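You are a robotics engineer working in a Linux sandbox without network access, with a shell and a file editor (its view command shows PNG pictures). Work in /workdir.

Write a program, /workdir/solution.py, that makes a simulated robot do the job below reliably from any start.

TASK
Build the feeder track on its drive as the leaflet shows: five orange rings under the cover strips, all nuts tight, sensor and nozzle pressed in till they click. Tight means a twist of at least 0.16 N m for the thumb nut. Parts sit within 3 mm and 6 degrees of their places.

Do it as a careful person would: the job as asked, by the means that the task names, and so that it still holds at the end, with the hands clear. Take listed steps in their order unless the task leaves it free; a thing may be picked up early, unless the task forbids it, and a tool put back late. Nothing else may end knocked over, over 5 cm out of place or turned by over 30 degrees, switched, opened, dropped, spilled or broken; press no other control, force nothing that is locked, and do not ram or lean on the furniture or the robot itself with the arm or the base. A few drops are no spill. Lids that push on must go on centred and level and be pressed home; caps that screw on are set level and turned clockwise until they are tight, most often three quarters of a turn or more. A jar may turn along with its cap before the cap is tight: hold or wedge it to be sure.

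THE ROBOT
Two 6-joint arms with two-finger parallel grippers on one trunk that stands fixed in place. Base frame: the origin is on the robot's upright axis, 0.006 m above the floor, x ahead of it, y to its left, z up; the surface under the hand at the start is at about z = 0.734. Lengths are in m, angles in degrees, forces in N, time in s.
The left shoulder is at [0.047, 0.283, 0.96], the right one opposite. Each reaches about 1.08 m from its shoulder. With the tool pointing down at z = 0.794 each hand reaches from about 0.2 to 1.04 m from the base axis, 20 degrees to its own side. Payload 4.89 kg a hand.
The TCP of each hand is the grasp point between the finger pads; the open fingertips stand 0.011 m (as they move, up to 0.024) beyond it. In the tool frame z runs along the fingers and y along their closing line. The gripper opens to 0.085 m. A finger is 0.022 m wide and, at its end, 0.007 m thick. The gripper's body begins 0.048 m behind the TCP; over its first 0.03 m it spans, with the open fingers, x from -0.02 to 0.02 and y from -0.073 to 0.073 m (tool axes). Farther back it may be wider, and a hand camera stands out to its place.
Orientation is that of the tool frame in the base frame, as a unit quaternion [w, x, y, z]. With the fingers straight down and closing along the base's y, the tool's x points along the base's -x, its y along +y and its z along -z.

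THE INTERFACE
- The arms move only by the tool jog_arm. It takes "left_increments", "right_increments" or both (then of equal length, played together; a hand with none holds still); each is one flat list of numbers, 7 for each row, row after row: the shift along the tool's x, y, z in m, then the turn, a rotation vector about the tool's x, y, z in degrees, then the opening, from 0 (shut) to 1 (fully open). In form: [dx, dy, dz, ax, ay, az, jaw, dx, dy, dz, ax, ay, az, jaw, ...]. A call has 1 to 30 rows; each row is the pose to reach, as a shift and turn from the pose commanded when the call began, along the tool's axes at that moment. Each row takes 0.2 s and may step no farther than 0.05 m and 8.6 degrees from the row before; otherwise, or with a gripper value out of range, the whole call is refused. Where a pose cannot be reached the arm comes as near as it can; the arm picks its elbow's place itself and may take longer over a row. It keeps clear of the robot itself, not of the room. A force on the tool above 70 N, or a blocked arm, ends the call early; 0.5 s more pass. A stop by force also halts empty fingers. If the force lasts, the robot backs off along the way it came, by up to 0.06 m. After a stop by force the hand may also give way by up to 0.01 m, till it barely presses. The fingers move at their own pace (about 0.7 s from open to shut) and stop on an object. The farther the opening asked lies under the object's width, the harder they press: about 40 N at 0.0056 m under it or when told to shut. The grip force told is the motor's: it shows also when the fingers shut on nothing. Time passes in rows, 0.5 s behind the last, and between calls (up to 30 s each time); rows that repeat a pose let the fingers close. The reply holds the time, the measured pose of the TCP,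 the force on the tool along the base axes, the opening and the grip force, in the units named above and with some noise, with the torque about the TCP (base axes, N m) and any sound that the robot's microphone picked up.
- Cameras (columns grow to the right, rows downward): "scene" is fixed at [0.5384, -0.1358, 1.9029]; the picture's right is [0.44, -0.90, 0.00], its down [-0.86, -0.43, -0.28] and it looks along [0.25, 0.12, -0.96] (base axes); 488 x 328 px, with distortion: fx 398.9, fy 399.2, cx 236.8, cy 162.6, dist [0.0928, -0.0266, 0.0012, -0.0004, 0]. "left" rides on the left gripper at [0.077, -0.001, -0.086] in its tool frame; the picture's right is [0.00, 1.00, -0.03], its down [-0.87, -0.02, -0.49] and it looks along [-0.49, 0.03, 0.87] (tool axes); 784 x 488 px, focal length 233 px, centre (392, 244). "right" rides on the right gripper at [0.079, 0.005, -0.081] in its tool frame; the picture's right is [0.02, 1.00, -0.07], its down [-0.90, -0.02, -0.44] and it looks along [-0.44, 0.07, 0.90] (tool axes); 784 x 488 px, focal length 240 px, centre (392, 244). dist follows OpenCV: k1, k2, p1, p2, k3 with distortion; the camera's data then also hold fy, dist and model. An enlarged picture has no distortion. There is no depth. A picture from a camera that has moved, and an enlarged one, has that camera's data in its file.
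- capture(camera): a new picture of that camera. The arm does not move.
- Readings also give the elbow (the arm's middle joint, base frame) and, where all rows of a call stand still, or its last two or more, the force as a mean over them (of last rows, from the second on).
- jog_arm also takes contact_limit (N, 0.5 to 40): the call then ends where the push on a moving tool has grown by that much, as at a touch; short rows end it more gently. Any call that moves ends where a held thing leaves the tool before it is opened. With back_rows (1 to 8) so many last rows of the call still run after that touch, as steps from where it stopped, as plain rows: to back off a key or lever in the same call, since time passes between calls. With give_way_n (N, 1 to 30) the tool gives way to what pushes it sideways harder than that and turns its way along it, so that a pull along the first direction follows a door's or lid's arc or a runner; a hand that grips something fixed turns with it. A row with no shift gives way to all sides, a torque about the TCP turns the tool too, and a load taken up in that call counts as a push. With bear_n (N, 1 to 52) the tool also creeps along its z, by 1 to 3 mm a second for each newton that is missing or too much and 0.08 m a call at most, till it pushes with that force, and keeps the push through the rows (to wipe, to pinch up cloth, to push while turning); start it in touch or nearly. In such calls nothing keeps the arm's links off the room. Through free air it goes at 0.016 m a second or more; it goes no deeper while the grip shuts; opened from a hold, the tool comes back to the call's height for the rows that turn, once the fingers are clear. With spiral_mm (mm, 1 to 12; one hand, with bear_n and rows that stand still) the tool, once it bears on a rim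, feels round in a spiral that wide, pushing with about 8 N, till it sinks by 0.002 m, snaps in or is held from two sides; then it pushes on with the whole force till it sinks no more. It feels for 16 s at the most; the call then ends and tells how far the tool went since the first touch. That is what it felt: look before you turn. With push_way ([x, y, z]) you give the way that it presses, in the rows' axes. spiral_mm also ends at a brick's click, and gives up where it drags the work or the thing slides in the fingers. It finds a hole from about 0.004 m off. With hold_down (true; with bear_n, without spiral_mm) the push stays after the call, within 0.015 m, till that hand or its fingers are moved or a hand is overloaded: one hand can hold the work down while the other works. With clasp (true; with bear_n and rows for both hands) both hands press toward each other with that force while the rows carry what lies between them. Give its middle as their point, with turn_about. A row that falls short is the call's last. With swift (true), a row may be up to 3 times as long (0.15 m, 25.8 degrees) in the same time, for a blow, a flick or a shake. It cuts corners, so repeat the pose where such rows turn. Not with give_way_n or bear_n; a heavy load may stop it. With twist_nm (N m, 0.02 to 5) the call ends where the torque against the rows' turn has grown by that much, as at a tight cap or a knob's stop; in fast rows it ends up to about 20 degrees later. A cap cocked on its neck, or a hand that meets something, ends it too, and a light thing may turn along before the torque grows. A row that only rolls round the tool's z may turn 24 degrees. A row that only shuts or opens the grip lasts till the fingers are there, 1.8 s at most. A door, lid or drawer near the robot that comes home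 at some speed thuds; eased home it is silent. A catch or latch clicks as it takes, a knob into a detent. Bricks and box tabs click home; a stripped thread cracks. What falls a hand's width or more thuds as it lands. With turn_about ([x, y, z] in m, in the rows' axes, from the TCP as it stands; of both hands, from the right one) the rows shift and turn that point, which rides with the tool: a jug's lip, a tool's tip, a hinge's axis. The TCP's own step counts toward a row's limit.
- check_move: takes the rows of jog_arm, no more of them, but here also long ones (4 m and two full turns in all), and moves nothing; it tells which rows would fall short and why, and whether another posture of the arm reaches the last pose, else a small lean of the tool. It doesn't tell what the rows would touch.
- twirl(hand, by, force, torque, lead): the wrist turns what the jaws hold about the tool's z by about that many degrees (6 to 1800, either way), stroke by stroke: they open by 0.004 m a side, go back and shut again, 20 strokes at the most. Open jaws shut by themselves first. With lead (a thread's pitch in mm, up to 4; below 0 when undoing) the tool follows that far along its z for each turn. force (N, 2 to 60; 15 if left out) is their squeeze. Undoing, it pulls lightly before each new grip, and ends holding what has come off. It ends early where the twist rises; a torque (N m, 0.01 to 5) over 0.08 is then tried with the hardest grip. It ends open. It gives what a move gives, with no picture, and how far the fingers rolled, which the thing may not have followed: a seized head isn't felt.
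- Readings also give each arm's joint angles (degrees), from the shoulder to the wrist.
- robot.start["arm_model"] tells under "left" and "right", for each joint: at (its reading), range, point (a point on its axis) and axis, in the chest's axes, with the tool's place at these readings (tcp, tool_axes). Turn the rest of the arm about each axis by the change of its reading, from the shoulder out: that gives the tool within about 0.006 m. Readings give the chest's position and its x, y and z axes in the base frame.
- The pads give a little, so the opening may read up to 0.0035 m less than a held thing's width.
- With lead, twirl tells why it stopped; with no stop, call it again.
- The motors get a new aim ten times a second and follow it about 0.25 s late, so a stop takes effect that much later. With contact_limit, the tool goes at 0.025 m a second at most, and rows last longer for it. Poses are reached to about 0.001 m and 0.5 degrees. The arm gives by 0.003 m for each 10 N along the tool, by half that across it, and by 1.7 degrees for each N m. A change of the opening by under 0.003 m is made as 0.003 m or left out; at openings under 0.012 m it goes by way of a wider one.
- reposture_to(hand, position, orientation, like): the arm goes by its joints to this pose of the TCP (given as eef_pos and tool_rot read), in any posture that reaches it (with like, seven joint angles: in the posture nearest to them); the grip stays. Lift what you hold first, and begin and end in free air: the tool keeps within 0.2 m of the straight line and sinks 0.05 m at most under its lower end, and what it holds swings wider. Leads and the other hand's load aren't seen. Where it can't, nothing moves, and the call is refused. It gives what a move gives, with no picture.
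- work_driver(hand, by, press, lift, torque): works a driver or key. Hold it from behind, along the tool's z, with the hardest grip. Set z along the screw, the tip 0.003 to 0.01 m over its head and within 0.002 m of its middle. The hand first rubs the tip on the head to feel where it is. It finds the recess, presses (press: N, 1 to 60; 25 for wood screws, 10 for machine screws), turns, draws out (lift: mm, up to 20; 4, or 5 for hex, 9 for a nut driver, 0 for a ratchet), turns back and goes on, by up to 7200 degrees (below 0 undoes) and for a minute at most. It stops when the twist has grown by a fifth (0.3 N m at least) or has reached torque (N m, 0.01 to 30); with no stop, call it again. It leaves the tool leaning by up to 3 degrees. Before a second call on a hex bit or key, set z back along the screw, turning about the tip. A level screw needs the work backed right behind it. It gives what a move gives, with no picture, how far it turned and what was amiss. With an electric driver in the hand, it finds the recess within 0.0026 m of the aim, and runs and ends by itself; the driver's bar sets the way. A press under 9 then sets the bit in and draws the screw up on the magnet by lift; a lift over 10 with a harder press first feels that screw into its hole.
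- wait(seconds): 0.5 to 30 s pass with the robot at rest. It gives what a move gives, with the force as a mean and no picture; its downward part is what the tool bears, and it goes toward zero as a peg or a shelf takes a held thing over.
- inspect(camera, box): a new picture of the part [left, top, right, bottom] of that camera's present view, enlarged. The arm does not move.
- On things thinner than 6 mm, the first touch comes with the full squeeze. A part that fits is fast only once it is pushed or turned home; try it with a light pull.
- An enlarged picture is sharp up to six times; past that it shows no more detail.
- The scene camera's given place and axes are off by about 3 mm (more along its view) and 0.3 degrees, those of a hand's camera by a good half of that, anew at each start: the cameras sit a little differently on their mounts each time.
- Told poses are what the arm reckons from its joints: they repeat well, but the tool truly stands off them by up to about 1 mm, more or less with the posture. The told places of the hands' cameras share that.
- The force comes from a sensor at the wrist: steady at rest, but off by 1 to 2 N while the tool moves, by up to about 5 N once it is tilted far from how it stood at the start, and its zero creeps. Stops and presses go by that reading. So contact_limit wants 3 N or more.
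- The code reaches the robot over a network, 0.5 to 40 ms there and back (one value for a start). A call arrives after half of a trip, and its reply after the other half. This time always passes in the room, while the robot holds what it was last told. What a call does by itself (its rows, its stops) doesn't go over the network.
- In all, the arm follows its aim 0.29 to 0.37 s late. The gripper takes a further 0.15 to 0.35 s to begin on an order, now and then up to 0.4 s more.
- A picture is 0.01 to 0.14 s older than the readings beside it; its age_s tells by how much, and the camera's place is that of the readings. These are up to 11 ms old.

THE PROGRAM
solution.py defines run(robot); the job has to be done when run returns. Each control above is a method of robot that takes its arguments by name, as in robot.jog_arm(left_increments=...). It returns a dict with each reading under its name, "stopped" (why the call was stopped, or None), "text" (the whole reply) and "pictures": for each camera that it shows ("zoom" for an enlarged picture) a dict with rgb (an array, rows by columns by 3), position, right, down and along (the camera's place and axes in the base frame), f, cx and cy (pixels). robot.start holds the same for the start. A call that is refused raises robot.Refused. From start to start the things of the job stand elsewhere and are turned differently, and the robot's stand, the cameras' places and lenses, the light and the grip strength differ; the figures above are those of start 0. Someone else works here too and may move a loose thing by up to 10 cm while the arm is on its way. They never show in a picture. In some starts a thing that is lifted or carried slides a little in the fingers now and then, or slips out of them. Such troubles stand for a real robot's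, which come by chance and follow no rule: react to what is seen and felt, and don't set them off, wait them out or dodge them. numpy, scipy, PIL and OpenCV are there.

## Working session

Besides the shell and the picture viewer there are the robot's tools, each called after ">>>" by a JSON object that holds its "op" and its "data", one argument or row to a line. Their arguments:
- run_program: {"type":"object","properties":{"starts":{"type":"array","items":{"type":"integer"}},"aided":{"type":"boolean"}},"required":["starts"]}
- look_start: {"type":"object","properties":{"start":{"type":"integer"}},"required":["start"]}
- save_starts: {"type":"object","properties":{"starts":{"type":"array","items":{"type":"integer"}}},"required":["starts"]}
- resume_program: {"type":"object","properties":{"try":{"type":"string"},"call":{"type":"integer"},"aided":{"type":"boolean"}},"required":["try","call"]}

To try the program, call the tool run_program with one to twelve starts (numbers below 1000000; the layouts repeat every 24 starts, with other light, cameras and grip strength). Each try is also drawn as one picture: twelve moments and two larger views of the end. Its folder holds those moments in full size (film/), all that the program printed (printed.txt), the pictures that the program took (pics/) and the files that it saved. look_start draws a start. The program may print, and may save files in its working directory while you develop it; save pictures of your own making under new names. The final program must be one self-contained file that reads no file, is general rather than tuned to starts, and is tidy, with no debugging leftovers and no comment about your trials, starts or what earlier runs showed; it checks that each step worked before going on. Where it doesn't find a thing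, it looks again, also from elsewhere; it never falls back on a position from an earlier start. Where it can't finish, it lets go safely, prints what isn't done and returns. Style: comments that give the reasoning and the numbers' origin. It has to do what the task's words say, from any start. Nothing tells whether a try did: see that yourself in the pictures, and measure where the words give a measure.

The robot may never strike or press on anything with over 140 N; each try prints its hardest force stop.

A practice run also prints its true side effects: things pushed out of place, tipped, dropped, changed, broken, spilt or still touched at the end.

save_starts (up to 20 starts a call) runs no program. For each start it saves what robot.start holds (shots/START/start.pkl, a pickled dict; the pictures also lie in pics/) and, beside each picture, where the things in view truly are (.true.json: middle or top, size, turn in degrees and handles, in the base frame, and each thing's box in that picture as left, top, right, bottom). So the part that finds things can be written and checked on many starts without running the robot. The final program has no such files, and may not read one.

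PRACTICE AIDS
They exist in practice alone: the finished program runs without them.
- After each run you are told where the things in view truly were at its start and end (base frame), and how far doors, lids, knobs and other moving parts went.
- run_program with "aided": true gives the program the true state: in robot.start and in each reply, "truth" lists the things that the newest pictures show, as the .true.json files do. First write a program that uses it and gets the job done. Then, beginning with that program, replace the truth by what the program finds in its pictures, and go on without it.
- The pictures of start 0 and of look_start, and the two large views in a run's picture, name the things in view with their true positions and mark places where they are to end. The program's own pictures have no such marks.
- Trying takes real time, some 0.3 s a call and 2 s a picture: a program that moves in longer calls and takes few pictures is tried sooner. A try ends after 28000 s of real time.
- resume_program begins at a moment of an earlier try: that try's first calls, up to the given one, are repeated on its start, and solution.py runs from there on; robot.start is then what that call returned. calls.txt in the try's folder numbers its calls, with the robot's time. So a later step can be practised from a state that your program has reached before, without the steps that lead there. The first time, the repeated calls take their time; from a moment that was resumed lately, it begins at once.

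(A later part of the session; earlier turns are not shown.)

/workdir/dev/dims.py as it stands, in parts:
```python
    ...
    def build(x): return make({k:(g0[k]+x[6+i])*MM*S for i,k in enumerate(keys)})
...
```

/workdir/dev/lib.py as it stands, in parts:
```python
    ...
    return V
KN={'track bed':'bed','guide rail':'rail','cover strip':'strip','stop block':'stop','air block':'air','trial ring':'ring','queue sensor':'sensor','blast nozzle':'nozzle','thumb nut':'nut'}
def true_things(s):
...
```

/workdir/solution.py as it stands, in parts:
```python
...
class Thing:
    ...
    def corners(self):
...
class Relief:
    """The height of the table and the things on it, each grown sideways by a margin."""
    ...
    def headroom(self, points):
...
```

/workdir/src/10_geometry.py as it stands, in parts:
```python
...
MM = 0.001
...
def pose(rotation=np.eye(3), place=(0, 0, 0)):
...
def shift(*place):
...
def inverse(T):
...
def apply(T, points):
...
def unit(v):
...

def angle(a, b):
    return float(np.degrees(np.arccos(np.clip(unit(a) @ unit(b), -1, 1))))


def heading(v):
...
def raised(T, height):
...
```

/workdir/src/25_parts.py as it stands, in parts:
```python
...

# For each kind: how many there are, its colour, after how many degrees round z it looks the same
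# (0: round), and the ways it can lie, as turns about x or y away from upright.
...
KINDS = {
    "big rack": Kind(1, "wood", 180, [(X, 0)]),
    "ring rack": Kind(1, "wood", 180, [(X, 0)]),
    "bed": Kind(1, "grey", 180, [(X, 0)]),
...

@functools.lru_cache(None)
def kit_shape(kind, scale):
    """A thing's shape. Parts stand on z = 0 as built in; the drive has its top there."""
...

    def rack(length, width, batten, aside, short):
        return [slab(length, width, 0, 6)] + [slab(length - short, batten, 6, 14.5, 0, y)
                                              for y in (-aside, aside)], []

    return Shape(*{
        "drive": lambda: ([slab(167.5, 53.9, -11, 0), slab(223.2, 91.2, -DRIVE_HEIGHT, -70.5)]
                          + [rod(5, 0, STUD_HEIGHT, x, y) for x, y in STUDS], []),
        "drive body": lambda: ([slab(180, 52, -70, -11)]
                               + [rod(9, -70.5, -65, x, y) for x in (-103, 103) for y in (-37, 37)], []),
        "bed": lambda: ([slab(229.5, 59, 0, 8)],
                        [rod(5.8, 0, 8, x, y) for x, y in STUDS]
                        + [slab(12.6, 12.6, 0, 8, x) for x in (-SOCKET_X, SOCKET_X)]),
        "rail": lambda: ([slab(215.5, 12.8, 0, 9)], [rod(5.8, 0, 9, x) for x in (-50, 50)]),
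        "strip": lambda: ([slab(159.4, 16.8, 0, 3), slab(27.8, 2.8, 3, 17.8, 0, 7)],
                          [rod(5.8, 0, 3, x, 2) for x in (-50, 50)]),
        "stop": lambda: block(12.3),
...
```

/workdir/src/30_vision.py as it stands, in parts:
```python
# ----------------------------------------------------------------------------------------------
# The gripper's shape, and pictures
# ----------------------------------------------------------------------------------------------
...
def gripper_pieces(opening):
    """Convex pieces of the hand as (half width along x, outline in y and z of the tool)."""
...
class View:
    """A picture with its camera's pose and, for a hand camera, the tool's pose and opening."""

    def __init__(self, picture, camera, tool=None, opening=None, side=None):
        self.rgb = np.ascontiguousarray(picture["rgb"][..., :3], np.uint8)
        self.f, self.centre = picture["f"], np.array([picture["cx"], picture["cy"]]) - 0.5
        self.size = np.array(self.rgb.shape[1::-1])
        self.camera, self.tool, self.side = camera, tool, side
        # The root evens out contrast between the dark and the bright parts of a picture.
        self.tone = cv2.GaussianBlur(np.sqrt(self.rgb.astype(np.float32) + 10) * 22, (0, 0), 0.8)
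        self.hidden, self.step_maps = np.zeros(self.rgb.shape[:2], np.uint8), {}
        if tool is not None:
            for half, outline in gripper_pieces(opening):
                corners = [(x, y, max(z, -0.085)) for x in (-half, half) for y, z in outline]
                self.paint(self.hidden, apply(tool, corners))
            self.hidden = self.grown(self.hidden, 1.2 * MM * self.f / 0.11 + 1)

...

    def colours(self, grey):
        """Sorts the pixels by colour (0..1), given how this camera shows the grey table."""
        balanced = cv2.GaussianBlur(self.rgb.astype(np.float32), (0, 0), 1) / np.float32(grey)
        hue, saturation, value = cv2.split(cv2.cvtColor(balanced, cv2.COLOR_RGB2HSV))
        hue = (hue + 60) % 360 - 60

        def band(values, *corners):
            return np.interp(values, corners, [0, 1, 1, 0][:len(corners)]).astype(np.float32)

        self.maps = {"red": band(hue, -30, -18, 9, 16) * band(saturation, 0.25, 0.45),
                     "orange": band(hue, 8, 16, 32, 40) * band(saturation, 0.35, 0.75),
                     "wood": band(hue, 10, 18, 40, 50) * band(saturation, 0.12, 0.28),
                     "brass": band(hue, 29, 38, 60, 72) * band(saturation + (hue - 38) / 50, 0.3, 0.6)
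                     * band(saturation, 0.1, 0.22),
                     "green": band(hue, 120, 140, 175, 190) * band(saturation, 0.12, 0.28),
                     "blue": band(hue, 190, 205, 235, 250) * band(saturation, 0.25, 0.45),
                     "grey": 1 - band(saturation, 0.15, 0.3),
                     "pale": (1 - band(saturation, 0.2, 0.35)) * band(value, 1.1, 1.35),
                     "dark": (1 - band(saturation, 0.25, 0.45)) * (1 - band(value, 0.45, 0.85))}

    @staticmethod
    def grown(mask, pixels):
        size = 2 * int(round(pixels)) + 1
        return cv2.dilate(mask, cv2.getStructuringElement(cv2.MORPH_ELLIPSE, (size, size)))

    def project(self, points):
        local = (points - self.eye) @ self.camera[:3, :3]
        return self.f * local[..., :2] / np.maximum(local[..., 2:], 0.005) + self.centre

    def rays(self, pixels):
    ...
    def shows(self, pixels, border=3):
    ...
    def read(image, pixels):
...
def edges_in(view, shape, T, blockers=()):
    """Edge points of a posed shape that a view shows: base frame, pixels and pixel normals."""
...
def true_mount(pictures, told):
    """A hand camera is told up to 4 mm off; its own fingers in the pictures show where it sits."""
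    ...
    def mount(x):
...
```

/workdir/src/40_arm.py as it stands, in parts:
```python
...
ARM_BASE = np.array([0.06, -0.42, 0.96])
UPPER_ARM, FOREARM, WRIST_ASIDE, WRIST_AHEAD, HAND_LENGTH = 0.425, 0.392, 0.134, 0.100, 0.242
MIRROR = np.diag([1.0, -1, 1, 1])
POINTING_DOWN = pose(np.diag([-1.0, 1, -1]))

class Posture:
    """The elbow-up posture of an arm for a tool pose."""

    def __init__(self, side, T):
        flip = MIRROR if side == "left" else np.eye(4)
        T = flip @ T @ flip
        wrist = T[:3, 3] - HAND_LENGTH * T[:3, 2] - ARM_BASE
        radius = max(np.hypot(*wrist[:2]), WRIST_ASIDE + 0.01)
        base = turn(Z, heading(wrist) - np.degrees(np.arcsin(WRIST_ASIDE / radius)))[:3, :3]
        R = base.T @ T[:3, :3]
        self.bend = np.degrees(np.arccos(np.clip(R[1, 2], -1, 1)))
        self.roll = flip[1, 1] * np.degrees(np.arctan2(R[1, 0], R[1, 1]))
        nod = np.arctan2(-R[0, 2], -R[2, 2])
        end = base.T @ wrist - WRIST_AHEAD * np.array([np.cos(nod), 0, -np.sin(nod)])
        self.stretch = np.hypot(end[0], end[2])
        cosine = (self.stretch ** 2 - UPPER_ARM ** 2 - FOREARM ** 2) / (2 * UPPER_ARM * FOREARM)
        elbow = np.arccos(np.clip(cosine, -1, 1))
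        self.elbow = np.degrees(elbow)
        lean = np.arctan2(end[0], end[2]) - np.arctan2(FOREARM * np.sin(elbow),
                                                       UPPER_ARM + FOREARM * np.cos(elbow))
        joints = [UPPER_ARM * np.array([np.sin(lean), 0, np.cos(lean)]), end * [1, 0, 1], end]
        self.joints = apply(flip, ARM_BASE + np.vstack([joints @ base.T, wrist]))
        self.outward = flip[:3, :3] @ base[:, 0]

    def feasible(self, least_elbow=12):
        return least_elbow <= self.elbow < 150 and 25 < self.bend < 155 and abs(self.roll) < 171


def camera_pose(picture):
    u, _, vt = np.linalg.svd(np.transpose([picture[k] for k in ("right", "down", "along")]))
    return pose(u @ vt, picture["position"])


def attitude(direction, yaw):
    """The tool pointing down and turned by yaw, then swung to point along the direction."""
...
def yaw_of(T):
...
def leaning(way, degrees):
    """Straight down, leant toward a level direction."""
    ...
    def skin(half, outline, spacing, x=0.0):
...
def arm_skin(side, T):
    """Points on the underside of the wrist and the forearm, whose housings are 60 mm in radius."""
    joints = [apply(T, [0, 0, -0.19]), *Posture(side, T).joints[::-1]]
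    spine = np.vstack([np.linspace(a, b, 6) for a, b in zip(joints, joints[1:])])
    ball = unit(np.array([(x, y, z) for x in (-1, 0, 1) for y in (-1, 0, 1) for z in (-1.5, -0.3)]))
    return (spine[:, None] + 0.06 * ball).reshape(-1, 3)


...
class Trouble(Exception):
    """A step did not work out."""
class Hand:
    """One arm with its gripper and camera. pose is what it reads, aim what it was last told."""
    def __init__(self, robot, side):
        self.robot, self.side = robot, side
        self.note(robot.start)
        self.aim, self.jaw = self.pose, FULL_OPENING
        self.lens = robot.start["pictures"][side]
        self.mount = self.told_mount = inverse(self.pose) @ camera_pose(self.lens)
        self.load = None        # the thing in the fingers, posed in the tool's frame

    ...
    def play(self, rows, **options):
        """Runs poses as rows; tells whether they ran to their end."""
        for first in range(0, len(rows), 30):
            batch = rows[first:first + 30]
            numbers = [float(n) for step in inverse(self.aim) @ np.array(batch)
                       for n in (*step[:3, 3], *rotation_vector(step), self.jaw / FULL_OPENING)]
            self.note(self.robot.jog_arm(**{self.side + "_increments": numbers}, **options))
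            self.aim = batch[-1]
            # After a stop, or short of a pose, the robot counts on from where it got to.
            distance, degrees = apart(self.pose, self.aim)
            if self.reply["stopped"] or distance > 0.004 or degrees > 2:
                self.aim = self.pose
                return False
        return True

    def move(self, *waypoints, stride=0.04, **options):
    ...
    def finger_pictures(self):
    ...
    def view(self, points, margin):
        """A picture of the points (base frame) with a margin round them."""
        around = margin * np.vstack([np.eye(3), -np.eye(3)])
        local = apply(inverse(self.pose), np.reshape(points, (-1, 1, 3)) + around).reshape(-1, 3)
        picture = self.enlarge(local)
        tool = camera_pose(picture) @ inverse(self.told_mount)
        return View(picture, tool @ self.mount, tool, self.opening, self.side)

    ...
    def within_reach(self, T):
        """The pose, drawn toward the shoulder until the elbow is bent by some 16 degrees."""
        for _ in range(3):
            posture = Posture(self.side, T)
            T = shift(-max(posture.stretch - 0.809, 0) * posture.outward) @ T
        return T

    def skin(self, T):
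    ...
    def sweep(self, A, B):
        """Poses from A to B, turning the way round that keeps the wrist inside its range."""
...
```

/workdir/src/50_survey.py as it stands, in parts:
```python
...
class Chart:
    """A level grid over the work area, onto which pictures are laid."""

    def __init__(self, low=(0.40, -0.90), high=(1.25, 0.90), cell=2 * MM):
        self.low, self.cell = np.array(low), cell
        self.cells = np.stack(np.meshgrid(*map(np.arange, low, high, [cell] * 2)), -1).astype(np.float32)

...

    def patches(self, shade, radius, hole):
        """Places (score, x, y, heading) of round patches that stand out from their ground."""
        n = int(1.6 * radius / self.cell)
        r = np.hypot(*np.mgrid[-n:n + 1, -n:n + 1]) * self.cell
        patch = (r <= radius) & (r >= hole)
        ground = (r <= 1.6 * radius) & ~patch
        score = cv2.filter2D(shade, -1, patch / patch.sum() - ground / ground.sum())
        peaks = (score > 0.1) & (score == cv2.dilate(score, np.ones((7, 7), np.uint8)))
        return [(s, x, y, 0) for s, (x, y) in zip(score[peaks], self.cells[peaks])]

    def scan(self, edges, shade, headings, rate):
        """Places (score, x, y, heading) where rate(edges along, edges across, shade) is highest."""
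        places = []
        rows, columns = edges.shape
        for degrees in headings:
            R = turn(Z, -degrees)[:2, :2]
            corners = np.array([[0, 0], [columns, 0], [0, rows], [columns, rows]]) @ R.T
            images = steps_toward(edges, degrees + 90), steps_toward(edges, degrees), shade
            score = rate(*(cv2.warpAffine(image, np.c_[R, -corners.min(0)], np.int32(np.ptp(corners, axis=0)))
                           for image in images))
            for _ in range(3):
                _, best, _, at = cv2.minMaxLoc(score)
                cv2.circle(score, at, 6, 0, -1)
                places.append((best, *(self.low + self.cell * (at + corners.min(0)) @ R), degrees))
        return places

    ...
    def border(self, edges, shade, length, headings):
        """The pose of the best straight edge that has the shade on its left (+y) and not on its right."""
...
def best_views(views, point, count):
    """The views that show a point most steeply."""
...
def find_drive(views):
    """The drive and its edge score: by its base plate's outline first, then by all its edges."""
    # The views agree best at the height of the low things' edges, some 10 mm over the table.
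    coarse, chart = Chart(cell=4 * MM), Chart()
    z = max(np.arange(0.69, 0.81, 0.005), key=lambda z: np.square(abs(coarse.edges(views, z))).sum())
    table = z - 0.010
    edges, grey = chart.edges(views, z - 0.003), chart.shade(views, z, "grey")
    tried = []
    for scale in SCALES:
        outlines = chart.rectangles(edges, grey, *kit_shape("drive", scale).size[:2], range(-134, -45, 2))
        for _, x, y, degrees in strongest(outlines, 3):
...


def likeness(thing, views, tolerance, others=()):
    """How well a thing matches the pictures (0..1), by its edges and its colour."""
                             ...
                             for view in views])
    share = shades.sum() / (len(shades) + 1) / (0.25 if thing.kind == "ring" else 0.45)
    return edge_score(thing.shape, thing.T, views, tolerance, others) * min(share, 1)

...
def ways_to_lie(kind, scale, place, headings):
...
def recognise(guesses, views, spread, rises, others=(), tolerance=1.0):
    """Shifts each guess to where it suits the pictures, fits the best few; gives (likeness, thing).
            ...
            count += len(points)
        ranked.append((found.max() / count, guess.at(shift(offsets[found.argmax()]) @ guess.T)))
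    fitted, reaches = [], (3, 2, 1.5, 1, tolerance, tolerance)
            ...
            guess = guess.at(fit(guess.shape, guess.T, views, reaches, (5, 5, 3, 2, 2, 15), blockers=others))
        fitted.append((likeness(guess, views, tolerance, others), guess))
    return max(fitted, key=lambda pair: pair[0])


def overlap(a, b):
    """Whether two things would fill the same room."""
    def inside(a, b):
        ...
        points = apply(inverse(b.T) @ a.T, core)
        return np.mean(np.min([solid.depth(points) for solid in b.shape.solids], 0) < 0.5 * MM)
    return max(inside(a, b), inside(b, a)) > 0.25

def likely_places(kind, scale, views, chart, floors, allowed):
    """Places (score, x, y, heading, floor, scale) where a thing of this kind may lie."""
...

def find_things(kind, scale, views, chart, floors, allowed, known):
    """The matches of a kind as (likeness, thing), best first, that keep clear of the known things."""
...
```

View /tmp/a.png

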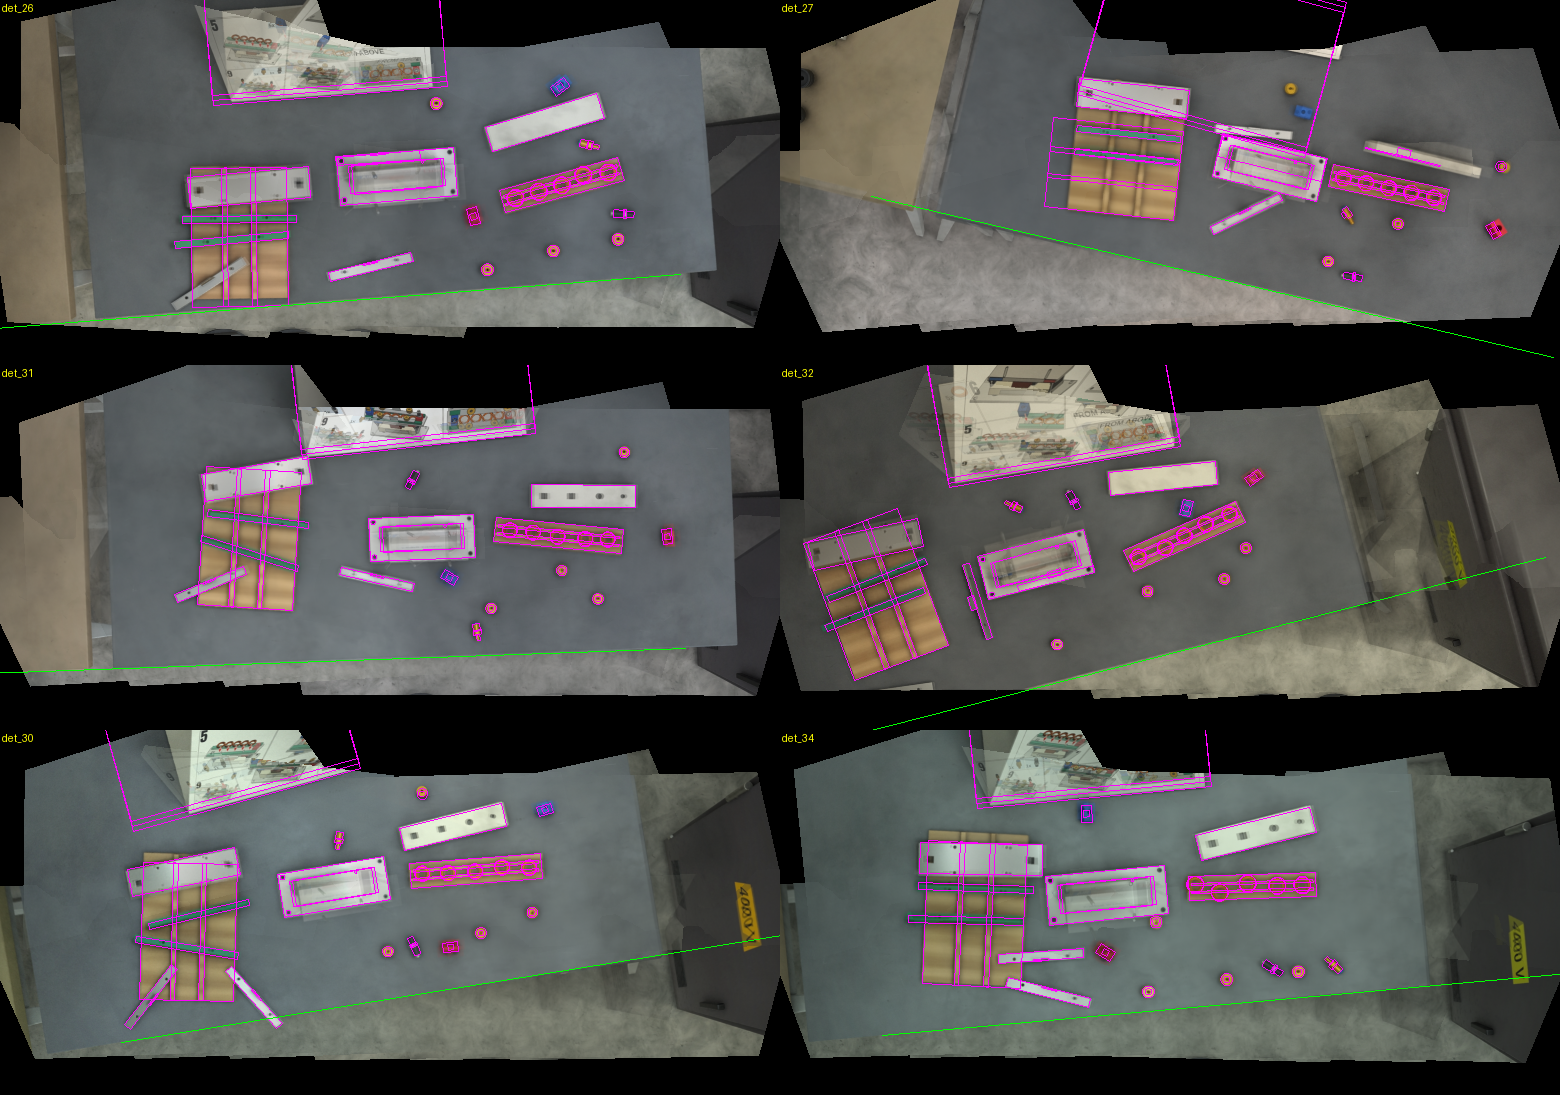

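```bash
cd /workdir && python3 - <<'E'
p='/workdir/src/40_arm.py'; s=open(p).read()
old=s[s.index('class Posture'):s.index('def camera_pose')]
new='''class Posture:
    """The elbow-up posture of an arm for a tool pose, or for an array of them."""

    def __init__(self, side, T):
        self.flip = MIRROR if side == "left" else np.eye(4)
        x, y, z, place = np.moveaxis((self.flip @ T @ self.flip)[..., :3, :], -1, 0)
        self.wrist = place - HAND_LENGTH * z - ARM_BASE
        radius = np.maximum(np.linalg.norm(self.wrist[..., :2], axis=-1), WRIST_ASIDE + 0.01)
        base = np.arctan2(self.wrist[..., 1], self.wrist[..., 0]) - np.arcsin(WRIST_ASIDE / radius)
        self.ahead = np.stack([np.cos(base), np.sin(base), 0 * base], -1)
        aside = self.ahead[..., [1, 0, 2]] * [-1, 1, 1]
        self.bend = np.degrees(np.arccos(np.clip(dot(z, aside), -1, 1)))
        self.roll = self.flip[1, 1] * np.degrees(np.arctan2(dot(x, aside), dot(y, aside)))
        nod = np.arctan2(-dot(z, self.ahead), -z[..., 2])
        self.out = dot(self.wrist, self.ahead) - WRIST_AHEAD * np.cos(nod)
        self.up = self.wrist[..., 2] + WRIST_AHEAD * np.sin(nod)
        self.stretch = np.hypot(self.out, self.up)
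        self.outward = self.ahead @ self.flip[:3, :3]

    def feasible(self, spare=0.0):
        return ((0.3 < self.stretch) & (self.stretch < LONGEST_STRETCH - spare)
                & (abs(self.bend - 90) < 62) & (abs(self.roll) < 170))

    def joints(self):
        """The wrist's two ends, the forearm's end and the elbow."""
        opening = np.arccos(min((UPPER_ARM ** 2 + self.stretch ** 2 - FOREARM ** 2)
                                / (2 * UPPER_ARM * self.stretch), 1))
        lean = np.arctan2(self.out, self.up) - opening
        in_plane = [(dot(self.wrist, self.ahead), self.wrist[2]), (self.out, self.up),
                    (UPPER_ARM * np.sin(lean), UPPER_ARM * np.cos(lean))]
        return apply(self.flip, ARM_BASE + [self.wrist, *(a * self.ahead + b * Z for a, b in in_plane)])


'''
s=s.replace(old,new).replace("*Posture(side, T).joints[::-1]]","*Posture(side, T).joints()]")
s=s.replace("MIRROR = np","LONGEST_STRETCH = 0.812     # upper arm and forearm with 13 degrees left in the elbow\nMIRROR = np")
s=s.replace('''        """The pose, drawn toward the shoulder until the elbow is bent by some 16 degrees."""''','''        """The pose, drawn toward the shoulder as far as need be."""''').replace("posture.stretch - 0.809","posture.stretch - LONGEST_STRETCH")
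open(p,'w').write(s)
p='/workdir/src/10_geometry.py'; s=open(p).read()
s=s.replace('''def angle(a, b):''','''def dot(a, b):
    return (a * b).sum(-1)


def angle(a, b):''')
open(p,'w').write(s)

p='/workdir/src/50_survey.py'; s=open(p).read()
s=s.replace('''    share = shades.sum() / (len(shades) + 1) / (0.25 if thing.kind == "ring" else 0.45)
''','''    share = shades.sum() / (len(shades) + 1) / KINDS[thing.kind].share
''').replace("0) < 0.5 * MM)","0) < 3 * MM)")
old=s[s.index('    def __init__(self, low='):s.index('    def patches(')]
new='''    def __init__(self, views, low=(0.35, -0.95), high=(1.30, 0.95), cell=2 * MM):
        self.views, self.low, self.cell, self.kept = views, np.array(low), cell, {}
        self.cells = np.stack(np.meshgrid(*map(np.arange, low, high, [cell] * 2)), -1)

    def points(self, z):
        return np.dstack([self.cells, np.full(self.cells.shape[:2], z)])

    def mean(self, z, image_of, treat=lambda laid: laid):
        """The views' mean at height z; what lies straight under a camera counts most."""
        points = self.points(z)
        total, weights = np.zeros(points.shape[:2], np.complex64), np.full(points.shape[:2], 0.02)
        for view in self.views:
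            rows, columns = np.nonzero(view.shows(view.project(points[::8, ::8])))
            if len(rows):
                part = tuple(slice(max(8 * at.min() - 8, 0), 8 * at.max() + 8) for at in (rows, columns))
                pixels, height = view.project(points[part]), view.eye[2] - z
                blurred = cv2.GaussianBlur(image_of(view), (0, 0), 0.4 * self.cell * view.f / height)
                weight = (height ** 2 / np.square(points[part] - view.eye).sum(-1)) ** 4
                weight *= cv2.erode(np.uint8(view.shows(pixels)), None)
                total[part] += weight * treat(view.read(blurred, pixels))
                weights[part] += weight
        return total / weights

    def edges(self, z):
        """Colour steps that truly lie at height z add up; others fade."""
        level = round(z / (2 * MM))
        if level not in self.kept:
            self.kept[level] = np.complex64(self.mean(z, lambda view: view.tone, colour_steps))
        return self.kept[level]

    def shade(self, z, colour):
        return np.float32(self.mean(z, lambda view: view.maps[colour]).real)

'''
s=s.replace(old,new)
s=s.replace('''        places = []
        rows, columns = edges.shape
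''','''        places = []
        left, top, columns, rows = cv2.boundingRect(View.grown(np.uint8(shade > 0.4), 20))
        edges, shade = (image[top:top + rows, left:left + columns] for image in (edges, shade))
        low = self.low + self.cell * np.array([left, top])
''').replace("for degrees in headings:\n            R =","for degrees in headings if rows else ():\n            R =").replace("*(self.low + self.cell * (at","*(low + self.cell * (at")
s=s.replace("Chart(cell=4 * MM), Chart()","Chart(views, cell=4 * MM), Chart(views)").replace("coarse.edges(views, z)","coarse.edges(z)").replace("chart.edges(views, ","chart.edges(").replace("chart.shade(views, ","chart.shade(")
s=s.replace("likely_places(kind, scale, views, chart,","likely_places(kind, scale, chart,")
s=s[:s.index('def find_things')]+'''def find_things(kind, count, scale, chart, floors, allowed, known):
    """The best matches of a kind, so many at most, that keep clear of the known things."""
    matches, chosen = [], []
    is_long = kit_shape(kind, scale).is_long
    for _, x, y, degrees, floor, size in likely_places(kind, scale, chart, floors, allowed):
        place = np.array([x, y, floor])
        near = best_views(chart.views, place, 3)
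        if not near:
            continue
        guesses = ways_to_lie(kind, size, place, [degrees, degrees + 180] if is_long else range(0, 360, 15))
        hiding = [t for t in known if "drive" in t.kind and np.linalg.norm(t.middle - place) < 0.16]
        matches.append(recognise(guesses, near, 3 if is_long else 12, (-6, -3, 0, 3, 6), hiding))
        chosen = []
        for score, thing in sorted(matches, key=lambda pair: -pair[0]):
            others = [t for t in known if "rack" not in t.kind] + [t for _, t in chosen]
            if score > 0.7 * KINDS[kind].likeness and not any(overlap(thing, t) for t in others):
                chosen.append((score, thing))
        if len(chosen) >= count and chosen[count - 1][0] > 0.92 * KINDS[kind].likeness:
            break
    log("found", kind, [round(score, 2) for score, _ in chosen])  #DEV
    return [thing for _, thing in chosen[:count]]
'''
s=s.replace('''        fitted.append((likeness(guess, views, tolerance, others), guess))
    return max(fitted, key=lambda pair: pair[0])''','''        fitted.append((likeness(guess, views, tolerance, others), guess))
    # From above some things look the same either way up; in doubt they count as upright.
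    return max(fitted, key=lambda pair: pair[0] + 0.015 * pair[1].T[2, 2])''')
s=s.replace("ranked.append((found.max() / count, guess","ranked.append((found.max() / count + 0.01 * guess.T[2, 2], guess")
open(p,'w').write(s)

p='/workdir/src/25_parts.py'; s=open(p).read()
old=s[s.index('# For each kind'):s.index('@functools')]
new='''# For each kind: how many there are; its colour and the share of its outline that has it at least;
# how well a true match scores; after how many degrees round z it looks the same (0: round); and
# the ways it can lie, as turns away from upright.
Kind = collections.namedtuple("Kind", "count colour share likeness period lies")
UPRIGHT, ON_SIDE, UPSIDE_DOWN = (X, 0), (X, 90), (X, 180)
KINDS = {
    "big rack": Kind(1, "wood", 0.45, 0.55, 180, [UPRIGHT]),
    "ring rack": Kind(1, "wood", 0.45, 0.7, 180, [UPRIGHT]),
    "bed": Kind(1, "grey", 0.8, 0.9, 180, [UPRIGHT]),
    "holder": Kind(1, "grey", 0.7, 0.85, 180, [UPRIGHT, ON_SIDE]),
    "rail": Kind(2, "green", 0.7, 0.9, 180, [UPRIGHT, ON_SIDE]),
    "strip": Kind(2, "grey", 0.8, 0.85, 360, [UPRIGHT, (X, 133), (X, -90)]),
    "stop": Kind(1, "red", 0.6, 0.85, 180, [UPRIGHT, ON_SIDE, (Y, 90), (X, 39), UPSIDE_DOWN]),
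    "air": Kind(1, "blue", 0.6, 0.85, 180, [UPRIGHT, ON_SIDE, (Y, 90), (X, 39), UPSIDE_DOWN]),
    "ring": Kind(5, "orange", 0.25, 0.93, 0, [UPRIGHT, UPSIDE_DOWN]),
    "nut": Kind(4, "brass", 0.45, 0.93, 0, [UPRIGHT, ON_SIDE, (X, 51), UPSIDE_DOWN]),
    "nozzle": Kind(1, "brass", 0.4, 0.74, 0, [UPRIGHT, (X, 93), (X, 75), UPSIDE_DOWN]),
    "sensor": Kind(1, "dark", 0.35, 0.76, 0, [UPRIGHT, (X, 94), (X, 81), UPSIDE_DOWN]),
}


'''
s=s.replace(old,new)
open(p,'w').write(s)
p='/workdir/src/30_vision.py'; s=open(p).read()
s=s.replace('''    def colours(self, grey):
        """Sorts the pixels by colour (0..1), given how this camera shows the grey table."""''','''    @functools.cached_property
    def maps(self):
        """How well each pixel suits each colour (0..1), with the grey table as the white point."""''').replace("np.float32(grey)","np.float32(self.hand.grey)")
a=s.index('        self.maps = {'); b=s.index('    @staticmethod\n    def grown')
s=s[:a]+s[a:b].replace('self.maps = {','return {').replace('\n                     ','\n                ')+s[b:]
s=s.replace("tool=None, opening=None, side=None):","tool=None, hand=None):").replace("self.camera, self.tool, self.side = camera, tool, side","self.camera, self.tool, self.hand = camera, tool, hand").replace("in gripper_pieces(opening):\n                corners","in gripper_pieces(hand.opening):\n                corners")
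s=s.replace("the tool's pose and opening.","the tool's pose and the hand.")
open(p,'w').write(s)
p='/workdir/src/40_arm.py'; s=open(p).read()
s=s.replace("tool, self.opening, self.side)","tool, self)").replace("        self.load = None ","        self.grey = None        # how this camera shows the table\n        self.load = None ")
open(p,'w').write(s)
E
cat > src/60_scene.py <<'E'


# ----------------------------------------------------------------------------------------------
# The scene: what lies where, and moving and looking among it
# ----------------------------------------------------------------------------------------------

class Scene:
    def __init__(self, robot):
        self.robot = robot
        self.hands = [Hand(robot, "left"), Hand(robot, "right")]
        self.busy = set(self.hands)     # the hands that are not parked
        self.table = 0.75               # a safe guess, for the first moves only
        self.drive = self.leaflet = self.table_edge = None
        self.loose = []                 # parts, racks and holder, in the base frame
        self.built = []                 # parts on the drive, in the drive's frame

    @property
    def scale(self):
        return self.drive.scale

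    def assembly(self):
        body = Thing("drive body", self.scale, self.drive.T)
        return [self.drive, body] + [part.at(self.drive.T @ part.T) for part in self.built]

    def things(self):
        return (self.assembly() if self.drive else []) + self.loose

    def relief(self, margin, without=None):
        things = [thing for thing in self.things() + [self.leaflet] if thing and thing is not without]
        return Relief(self.table, things, margin)

    # ------------------------------------------------------------------------------ moving

    def travel(self, hand, goal, stride=0.04):
        """Moves through free air, no higher than need be: a part that slips then falls less far."""
        for other in self.busy - {hand}:
            self.park(other)
        self.busy = {hand}
        self.fly(hand, goal, stride)

    def fly(self, hand, goal, stride=0.04):
        def hump(needs):
            needs = ndimage.maximum_filter1d(np.maximum(needs, 0), 3)
            return np.minimum(np.maximum.accumulate(needs), np.maximum.accumulate(needs[::-1])[::-1])

        relief, path = self.relief(0.015, without=self.leaflet), hand.sweep(hand.aim, goal)
        for _ in range(2):
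            if self.leaflet:
                backs = hump([0.012 - self.leaflet_gap(hand.skin(T)) for T in path])
                path = [shift(-back * self.leaflet.T[:3, 1]) @ T for back, T in zip(backs, path)]
            lifts = hump([0.018 - relief.headroom(hand.skin(T)) for T in path])
            path = [hand.within_reach(raised(T, lift)) for lift, T in zip(lifts, path)]
        # Straight up and straight down at the ends, as far as the arm's reach allows.
        up, down = ([hand.within_reach(raised(end, share * (top[2, 3] - end[2, 3]))) for share in (0.3, 0.7)]
                    for end, top in ((hand.aim, path[0]), (goal, path[-1])))
        if not hand.move(*up, *path, *down[::-1], goal, stride=stride):
            raise Trouble(f"the {hand.side} arm stopped on its way: {hand.reply['stopped']}")

    def leaflet_gap(self, points):
        x, y, z = apply(inverse(self.leaflet.T), points).T
        return np.where((abs(x) < 0.25) & (z < 0.32), z / np.tan(np.radians(62)) - y, 1).min()

    def park(self, hand):
        """Before its own shoulder a hand is out of the other's way and clear of the table."""
        self.fly(hand, shift(0.45, 0.5 if hand.side == "left" else -0.5, self.table + 0.3) @ POINTING_DOWN)
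        self.busy.discard(hand)

    def hand_near(self, point):
        return self.hands[int(point[1] < 0)]

    # ------------------------------------------------------------------------------ looking

    def viewpoint(self, hand, point, distance, sight):
        """A tool pose from which the camera sees the point along about that line of sight."""
        outward = Posture(hand.side, shift(point) @ POINTING_DOWN).outward
        yaw, options = yaw_of(hand.aim), []
        for lean, turned in itertools.product(range(-10, 41, 10), range(-180, 180, 15)):
            R = attitude(leaning(outward, lean), yaw + turned)
            for slant, farther in itertools.product(range(-20, 46, 5), (1, 1.25, 1.6)):
                ray = unit(unit(sight) + np.tan(np.radians(slant)) * outward)
                x, y, z = ray @ R[:3, :3]
                ahead, aside = np.degrees(np.arctan2([-x, y], z))
                if -2 < ahead < 32 and abs(aside) < 35:     # where no finger is in the picture
                    cost = (abs(slant) + 30 * farther + 0.08 * abs(turned) + 0.2 * abs(lean)
                            + 0.2 * abs(ahead - 12) + 0.05 * abs(aside))
                    eye = point - farther * distance * ray
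                    options.append((cost, pose(R[:3, :3], eye - R[:3, :3] @ hand.mount[:3, 3])))
        poses = np.array([T for _, T in sorted(options, key=lambda option: option[0])])
        relief = self.relief(0.015)
        walls = Relief(self.table, self.assembly() if self.drive else [], 0.004)
        for T in poses[Posture(hand.side, poses).feasible(0.002)]:
            ray = np.linspace(point, apply(T, hand.mount[:3, 3]), 30)
            in_sight = walls.headroom(ray) > 0 or walls.headroom(ray[:1]) <= 0
            if in_sight and relief.headroom(hand.skin(T)) > 0.018:
                return T
        raise Trouble(f"the {hand.side} camera cannot get a view of {np.round(point, 2)}")

    def look(self, hand, point, distance, sight=-Z):
        self.travel(hand, self.viewpoint(hand, np.asarray(point), distance, sight))

    def overview(self, points):
        """Wide pictures from 0.35 m over the points, one arm's first."""
        views = []
        for point in sorted(points, key=lambda point: self.hand_near(point) not in self.busy):
            hand = self.hand_near(point)
            self.look(hand, point, 0.35)
            if hand.grey is None:
                hand.mount = true_mount(hand.finger_pictures(), hand.told_mount)
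            views.append(hand.view(point, 0.2))
            if hand.grey is None:
                hand.grey = np.median(views[-1].rgb[::4, ::4], axis=(0, 1))
        return views

    def find_the_drive(self):
        views = []
        for x, ys in ((0.83, (0.26, 0.08)), (0.7, (0.15, 0.45)), (0.95, (0.45, 0.15))):
            views += self.overview([(x, side * y, self.table) for y in ys for side in (1, -1)])
            score, drive = find_drive(views)
            log("drive", round(score, 2), drive.scale, drive.T[:3, 3])  #DEV
            if score > 0.62:
                self.drive, self.table = drive, drive.corners[:, 2].min()
                return views
        raise Trouble("the drive is nowhere to be seen")

    def table_points(self, rows, columns):
        """Points on the table in the drive's axes, in a snaking order."""
        return [apply(self.drive.T, [x, y, self.table - self.drive.T[2, 3]])
                for n, y in enumerate(rows) for x in columns[::-1 if n % 2 else 1]]

    def survey(self):
        for hand in self.hands:
            self.park(hand)
        views = self.find_the_drive()
        views += self.overview(self.table_points((0.19, -0.19), np.linspace(-0.45, 0.45, 6)))
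        chart, yaw = Chart(views), heading(self.drive.T[:3, 0])
        edges = chart.edges(self.table)
        along, across, _ = np.moveaxis(apply(inverse(self.drive.T), chart.points(self.table)), -1, 0)

        bare = (abs(along) < 0.45) & (abs(across) < 0.2) & (cv2.blur(abs(edges), (31, 31)) < 0.05)
        for hand in self.hands:
            pixels = [(view, view.project(chart.points(self.table)[bare][::7])) for view in views if view.hand is hand]
            hand.grey = np.median(np.vstack([view.rgb[tuple(np.int32(at[view.shows(at)]).T[::-1])]
                                             for view, at in pixels]), axis=0)

        turns = yaw + np.arange(-25, 25, 0.5)
        foot = chart.border(edges, chart.shade(self.table, "pale") * (across > 0.1) * (abs(along) < 0.6), 0.452, turns)
        self.leaflet = Thing("leaflet", 1, raised(foot, self.table))
        in_front = (across < -0.12) & (abs(along) < 0.6)
        self.table_edge = chart.border(edges * in_front, np.full(edges.shape, 0.5, np.float32), 0.8, turns)
        for kind in KINDS:
            self.loose += self.search(kind, KINDS[kind].count, chart)
        dev_survey(self, chart)  #DEV

    def search(self, kind, count, chart):
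        """Things of a kind on the table and its racks, apart from those already known."""
        points = chart.points(self.table)
        x, y, _ = np.moveaxis(apply(inverse(self.leaflet.T), points), -1, 0)
        allowed = ((y < 0) | (abs(x) > 0.24)) & (apply(inverse(self.table_edge), points)[..., 1] > -0.06)
        allowed &= abs(apply(inverse(self.drive.T), points)[..., 0]) < 0.64
        # Parts lie on the table, on a rack's board (6 mm) or on its battens (14 mm).
        floors = self.table + np.array([0] if kind in ("big rack", "ring rack", "holder") else [0.002, 0.012])
        return find_things(kind, count, self.scale, chart, floors, allowed, self.things())
E
cat > dev/devhooks.py <<'E'

import os, pickle, time
np.set_printoptions(precision=4, suppress=True, linewidth=200)
_T0 = time.time()
DEV = {"calls": 0, "truth": None, "n": 0}
def log(*a):
    with open("log.txt", "a") as f:
        print(f"[{DEV['calls']} {time.time() - _T0:.0f}s]", *a, file=f)
class Spy:
    def __init__(s, r): s.r = r; s.start = r.start; s.Refused = r.Refused
    def __getattr__(s, name):
        def call(**kw):
            DEV["calls"] += 1
            out = getattr(s.r, name)(**kw)
            if out.get("truth") and out.get("pictures"): DEV["truth"] = out["truth"]
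            if name != "inspect":
                with open("replies.txt", "a") as f:
                    print(DEV["calls"], name, {k: v for k, v in kw.items() if "increments" not in k}, "|", out["text"].replace("\n", "; "), file=f)
            return out
        return call
def dev_survey(scene, ch):
    im = np.stack([ch.mean(scene.table + 0.01, lambda v: np.ascontiguousarray(v.rgb[..., c])).real for c in range(3)], -1).astype(np.uint8)
    for t in scene.things() + [scene.leaflet]:
        for so in t.shape.solids[:3]:
            cv2.polylines(im, [cv2.convexHull(np.int32((apply(t.T, so.corners)[:, :2] - ch.low) / ch.cell + .5))], True, (255, 0, 255), 1)
    cv2.polylines(im, [np.int32((apply(scene.table_edge, [[-.7, 0, 0], [.7, 0, 0]])[:, :2] - ch.low) / ch.cell)], False, (0, 255, 0), 1)
    cv2.imwrite("map.png", np.ascontiguousarray(im.transpose(1, 0, 2)[::-1, ::-1, ::-1][40:-40, 60:-60]))
def dev_pic(name, views, items):
    """items: (shape, T) or functions of the view giving that"""
    ims = []
    for v in views:
        im = v.rgb.copy()
        for n, it in enumerate(items):
            sh, T = it(v) if callable(it) else it
            for u in edges_in(v, sh, T)[1]:
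                cv2.circle(im, (int(u[0] * 16), int(u[1] * 16)), 20, [(255, 0, 255), (0, 255, 0), (0, 255, 255)][n % 3], -1, cv2.LINE_AA, 4)
        ims.append(im)
    cv2.imwrite(f"d{DEV['calls']:04d}_{name}.jpg", np.hstack(ims)[..., ::-1])
_KN = {'track bed': 'bed', 'guide rail': 'rail', 'cover strip': 'strip', 'stop block': 'stop', 'air block': 'air', 'trial ring': 'ring', 'queue sensor': 'sensor', 'blast nozzle': 'nozzle', 'thumb nut': 'nut'}
def dev_err(thing):
    tr = DEV["truth"]
    if not tr: return ""
    tr = tr["things"] if isinstance(tr, dict) else tr
    d = [(thing.middle - np.array(t["centre"]), t) for t in tr if _KN.get(t["name"]) == thing.kind]
    if not d: return "(no truth)"
    e, t = min(d, key=lambda a: np.linalg.norm(a[0]))
    return f"err {np.round(e * 1000, 1)} tilt {t.get('tilt')}" if np.linalg.norm(e) < 0.03 else "(far)"
E
cat > build.sh <<'E'
#!/bin/bash
# ./build.sh [extra dev file] : development build;  ./build.sh final : tidy build
cd /workdir
if [ "$1" = final ]; then cat src/*.py | grep -v '#DEV' > solution.py; else cat src/*.py dev/devhooks.py "$@" > solution.py; fi
python3 -c "exec(compile(open('solution.py').read(),'solution.py','exec'))" && wc -l solution.py
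E
chmod +x build.sh
cat > dev/t_survey.py <<'E'

def run(robot):
    s = Scene(Spy(robot)); s.survey()
    pickle.dump((s.table, s.table_edge, [(t.kind, t.scale, t.T) for t in [s.drive, s.leaflet] + s.loose], [(h.told_mount, h.mount, h.grey) for h in s.hands]), open("scene.pkl", "wb"))
    log("done")
E
./build.sh dev/t_survey.py
```

```text
1264 solution.py
```

>>> {"op": "run_program", "data": {
  "starts": [3,8],
  "aided": true
}}

```text
start 3: the program ran to its end; ended at 80 s after 42 calls; force stops 0; side effects: none; picture: runs/009_start3/film.png
truly, at the start (base frame, m): track bed middle [0.992, 0.073, 0.765], turned -96.0 degrees; guide rail middle [0.921, 0.08, 0.766], turned -96.0 degrees; cover strip middle [0.925, -0.169, 0.755], turned 84.0 degrees; guide rail middle [0.875, 0.085, 0.766], turned -96.0 degrees; cover strip middle [0.762, -0.154, 0.755], turned 116.0 degrees; stop block middle [0.729, -0.648, 0.761], turned 123.0 degrees; air block middle [0.962, -0.269, 0.761], turned -16.0 degrees; trial ring middle [0.833, -0.348, 0.763], turned -102.0 degrees; trial ring middle [0.823, -0.393, 0.763], turned -102.0 degrees; trial ring middle [0.813, -0.439, 0.763], turned -102.0 degrees; trial ring middle [0.804, -0.484, 0.763], turned -102.0 degrees; trial ring middle [0.794, -0.529, 0.763], turned -102.0 degrees; queue sensor middle [0.636, -0.364, 0.754], turned 171.0 degrees; blast nozzle middle [0.758, -0.358, 0.754], turned 118.0 degrees; thumb nut middle [1.01, -0.243, 0.755], turned -54.0 degrees; thumb nut middle [0.666, -0.317, 0.755], turned 99.0 degrees
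truly, at the end (base frame, m): track bed middle [0.992, 0.073, 0.765], turned -96.0 degrees; guide rail middle [0.921, 0.08, 0.766], turned -96.0 degrees; cover strip middle [0.925, -0.169, 0.755], turned 84.0 degrees; guide rail middle [0.875, 0.085, 0.766], turned -96.0 degrees; cover strip middle [0.762, -0.154, 0.755], turned 116.0 degrees; stop block middle [0.729, -0.648, 0.761], turned 123.0 degrees; air block middle [0.962, -0.269, 0.761], turned -16.0 degrees; trial ring middle [0.833, -0.348, 0.763], turned -102.0 degrees; trial ring middle [0.823, -0.393, 0.763], turned -102.0 degrees; trial ring middle [0.813, -0.439, 0.763], turned -102.0 degrees; trial ring middle [0.804, -0.484, 0.763], turned -102.0 degrees; trial ring middle [0.794, -0.529, 0.763], turned -102.0 degrees; queue sensor middle [0.636, -0.364, 0.754], turned 171.0 degrees; blast nozzle middle [0.758, -0.358, 0.754], turned 118.0 degrees; thumb nut middle [1.01, -0.243, 0.755], turned -54.0 degrees; thumb nut middle [0.666, -0.317, 0.755], turned 99.0 degrees

start 8: the program ran to its end; ended at 87 s after 43 calls; force stops 0; side effects: none; picture: runs/009_start8/film.png
truly, at the start (base frame, m): track bed middle [0.83, 0.608, 0.752], turned 102.0 degrees; guide rail middle [0.758, 0.585, 0.752], turned 111.0 degrees; cover strip middle [0.714, 0.388, 0.736], turned 18.0 degrees; guide rail middle [0.699, 0.588, 0.752], turned 111.0 degrees; cover strip middle [0.532, 0.551, 0.743], turned -82.0 degrees; stop block middle [0.963, -0.168, 0.749], turned 35.0 degrees; air block middle [0.902, -0.033, 0.749], turned 76.0 degrees; trial ring middle [0.804, 0.062, 0.751], turned 105.0 degrees; trial ring middle [0.825, 0.009, 0.751], turned 132.0 degrees; trial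 ring middle [0.848, -0.03, 0.751], turned 117.0 degrees; trial ring middle [0.871, -0.072, 0.751], turned -69.0 degrees; trial ring middle [0.889, -0.12, 0.751], turned -75.0 degrees; queue sensor middle [0.921, 0.193, 0.742], turned 120.0 degrees; blast nozzle middle [0.907, 0.311, 0.742], turned -24.0 degrees; thumb nut middle [0.761, -0.11, 0.742], turned 154.0 degrees; thumb nut middle [0.63, 0.225, 0.742], turned -5.0 degrees
truly, at the end (base frame, m): track bed middle [0.83, 0.608, 0.752], turned 102.0 degrees; guide rail middle [0.758, 0.585, 0.752], turned 111.0 degrees; cover strip middle [0.714, 0.388, 0.736], turned 18.0 degrees; guide rail middle [0.699, 0.588, 0.752], turned 111.0 degrees; cover strip middle [0.532, 0.551, 0.743], turned -82.0 degrees; stop block middle [0.963, -0.168, 0.749], turned 35.0 degrees; air block middle [0.902, -0.033, 0.749], turned 76.0 degrees; trial ring middle [0.804, 0.062, 0.751], turned 105.0 degrees; trial ring middle [0.825, 0.009, 0.751], turned 132.0 degrees; trial ring middle [0.848, -0.03, 0.751], turned 117.0 degrees; trial ring middle [0.871, -0.072, 0.751], turned -69.0 degrees; trial ring middle [0.889, -0.12, 0.751], turned -75.0 degrees; queue sensor middle [0.921, 0.193, 0.742], turned 120.0 degrees; blast nozzle middle [0.907, 0.311, 0.742], turned -24.0 degrees; thumb nut middle [0.761, -0.11, 0.742], turned 154.0 degrees; thumb nut middle [0.63, 0.225, 0.742], turned -5.0 degrees
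```

```bash
cd /workdir && for d in runs/009*; do cat $d/log.txt | tr '\n' ';'; echo; done; sed -n 3p runs/009_start3/replies.txt | cut -c1-900; python3 dev/mont.py /tmp/a.png 2 1 runs/009*/map.png
```

```text
[17 21s] drive 0.82 0.9656 [ 0.8553 -0.2006  0.8216];[42 53s] found big rack [np.float64(0.41)];[42 58s] found ring rack [np.float64(0.71)];[42 62s] found bed [np.float64(0.97)];[42 65s] found holder [];[42 65s] found rail [np.float64(0.96), np.float64(0.95)];[42 69s] found strip [np.float64(0.9), np.float64(0.89)];[42 70s] found stop [np.float64(0.85)];[42 71s] found air [np.float64(0.91)];[42 72s] found ring [np.float64(0.94), np.float64(0.93), np.float64(0.93), np.float64(0.93), np.float64(0.92)];[42 77s] found nut [np.float64(0.94), np.float64(0.93), np.float64(0.93), np.float64(0.84)];[42 84s] found nozzle [np.float64(0.65), np.float64(0.64)];[42 86s] found sensor [np.float64(0.73)];[42 87s] done;
[17 21s] drive 0.81 0.9821 [0.7885 0.268  0.8099];[43 54s] found big rack [np.float64(0.53)];[43 58s] found ring rack [np.float64(0.76)];[43 62s] found bed [np.float64(0.96)];[43 65s] found holder [np.float64(0.88)];[43 66s] found rail [np.float64(0.86), np.float64(0.74)];[43 72s] found strip [np.float64(0.91), np.float64(0.75)];[43 73s] found stop [np.float64(0.95)];[43 75s] found air [np.float64(0.87)];[43 76s] found ring [np.float64(0.94), np.float64(0.93), np.float64(0.93), np.float64(0.93), np.float64(0.93)];[43 78s] found nut [np.float64(0.94), np.float64(0.94), np.float64(0.93), np.float64(0.9)];[43 80s] found nozzle [np.float64(0.72)];[43 82s] found sensor [np.float64(0.79)];[43 82s] done;
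3 jog_arm {} | time: 9.7; left_eef_pos: [0.9074, 0.2651, 1.016]; left_tool_rot: [0.0, 0.0, 1.0, 0.0]; left_contact_force: [-0.4, 0.4, -0.1]; left_moment: [-0.07, -0.06, 0.0]; left_grip_width: 0.0851; left_finger_force: 0.1; left_joint angles: [1.4, 60.1, 0.0, 17.1, 77.2, 90.0, 1.4]; left_elbow: [0.428, 0.404, 1.1722]; right_eef_pos: [0.4504, -0.5001, 1.0503]; right_tool_rot: [0.001, 0.001, 1.0, 0.0]; right_contact_force: [0.0, 0.5, 0.1]; right_moment: [-0.07, 0.0, -0.01]; right_grip_width: 0.0851; right_finger_force: 0.0; right_joint angles: [-31.3, -14.9, 0.0, 116.4, 101.6, 90.0, -31.2]; right_elbow: [-0.0301, -0.3571, 1.371]; left joints allow a turn about the tool's z of: [170.0, -170.0]; chest position: [-0.0, 0.0001, 0.9599]; chest axes: [[1.0, -0.0001, 0.0], [0.0001, 1.0, 0.0], [0.0, 0.0, 1.0]]
```

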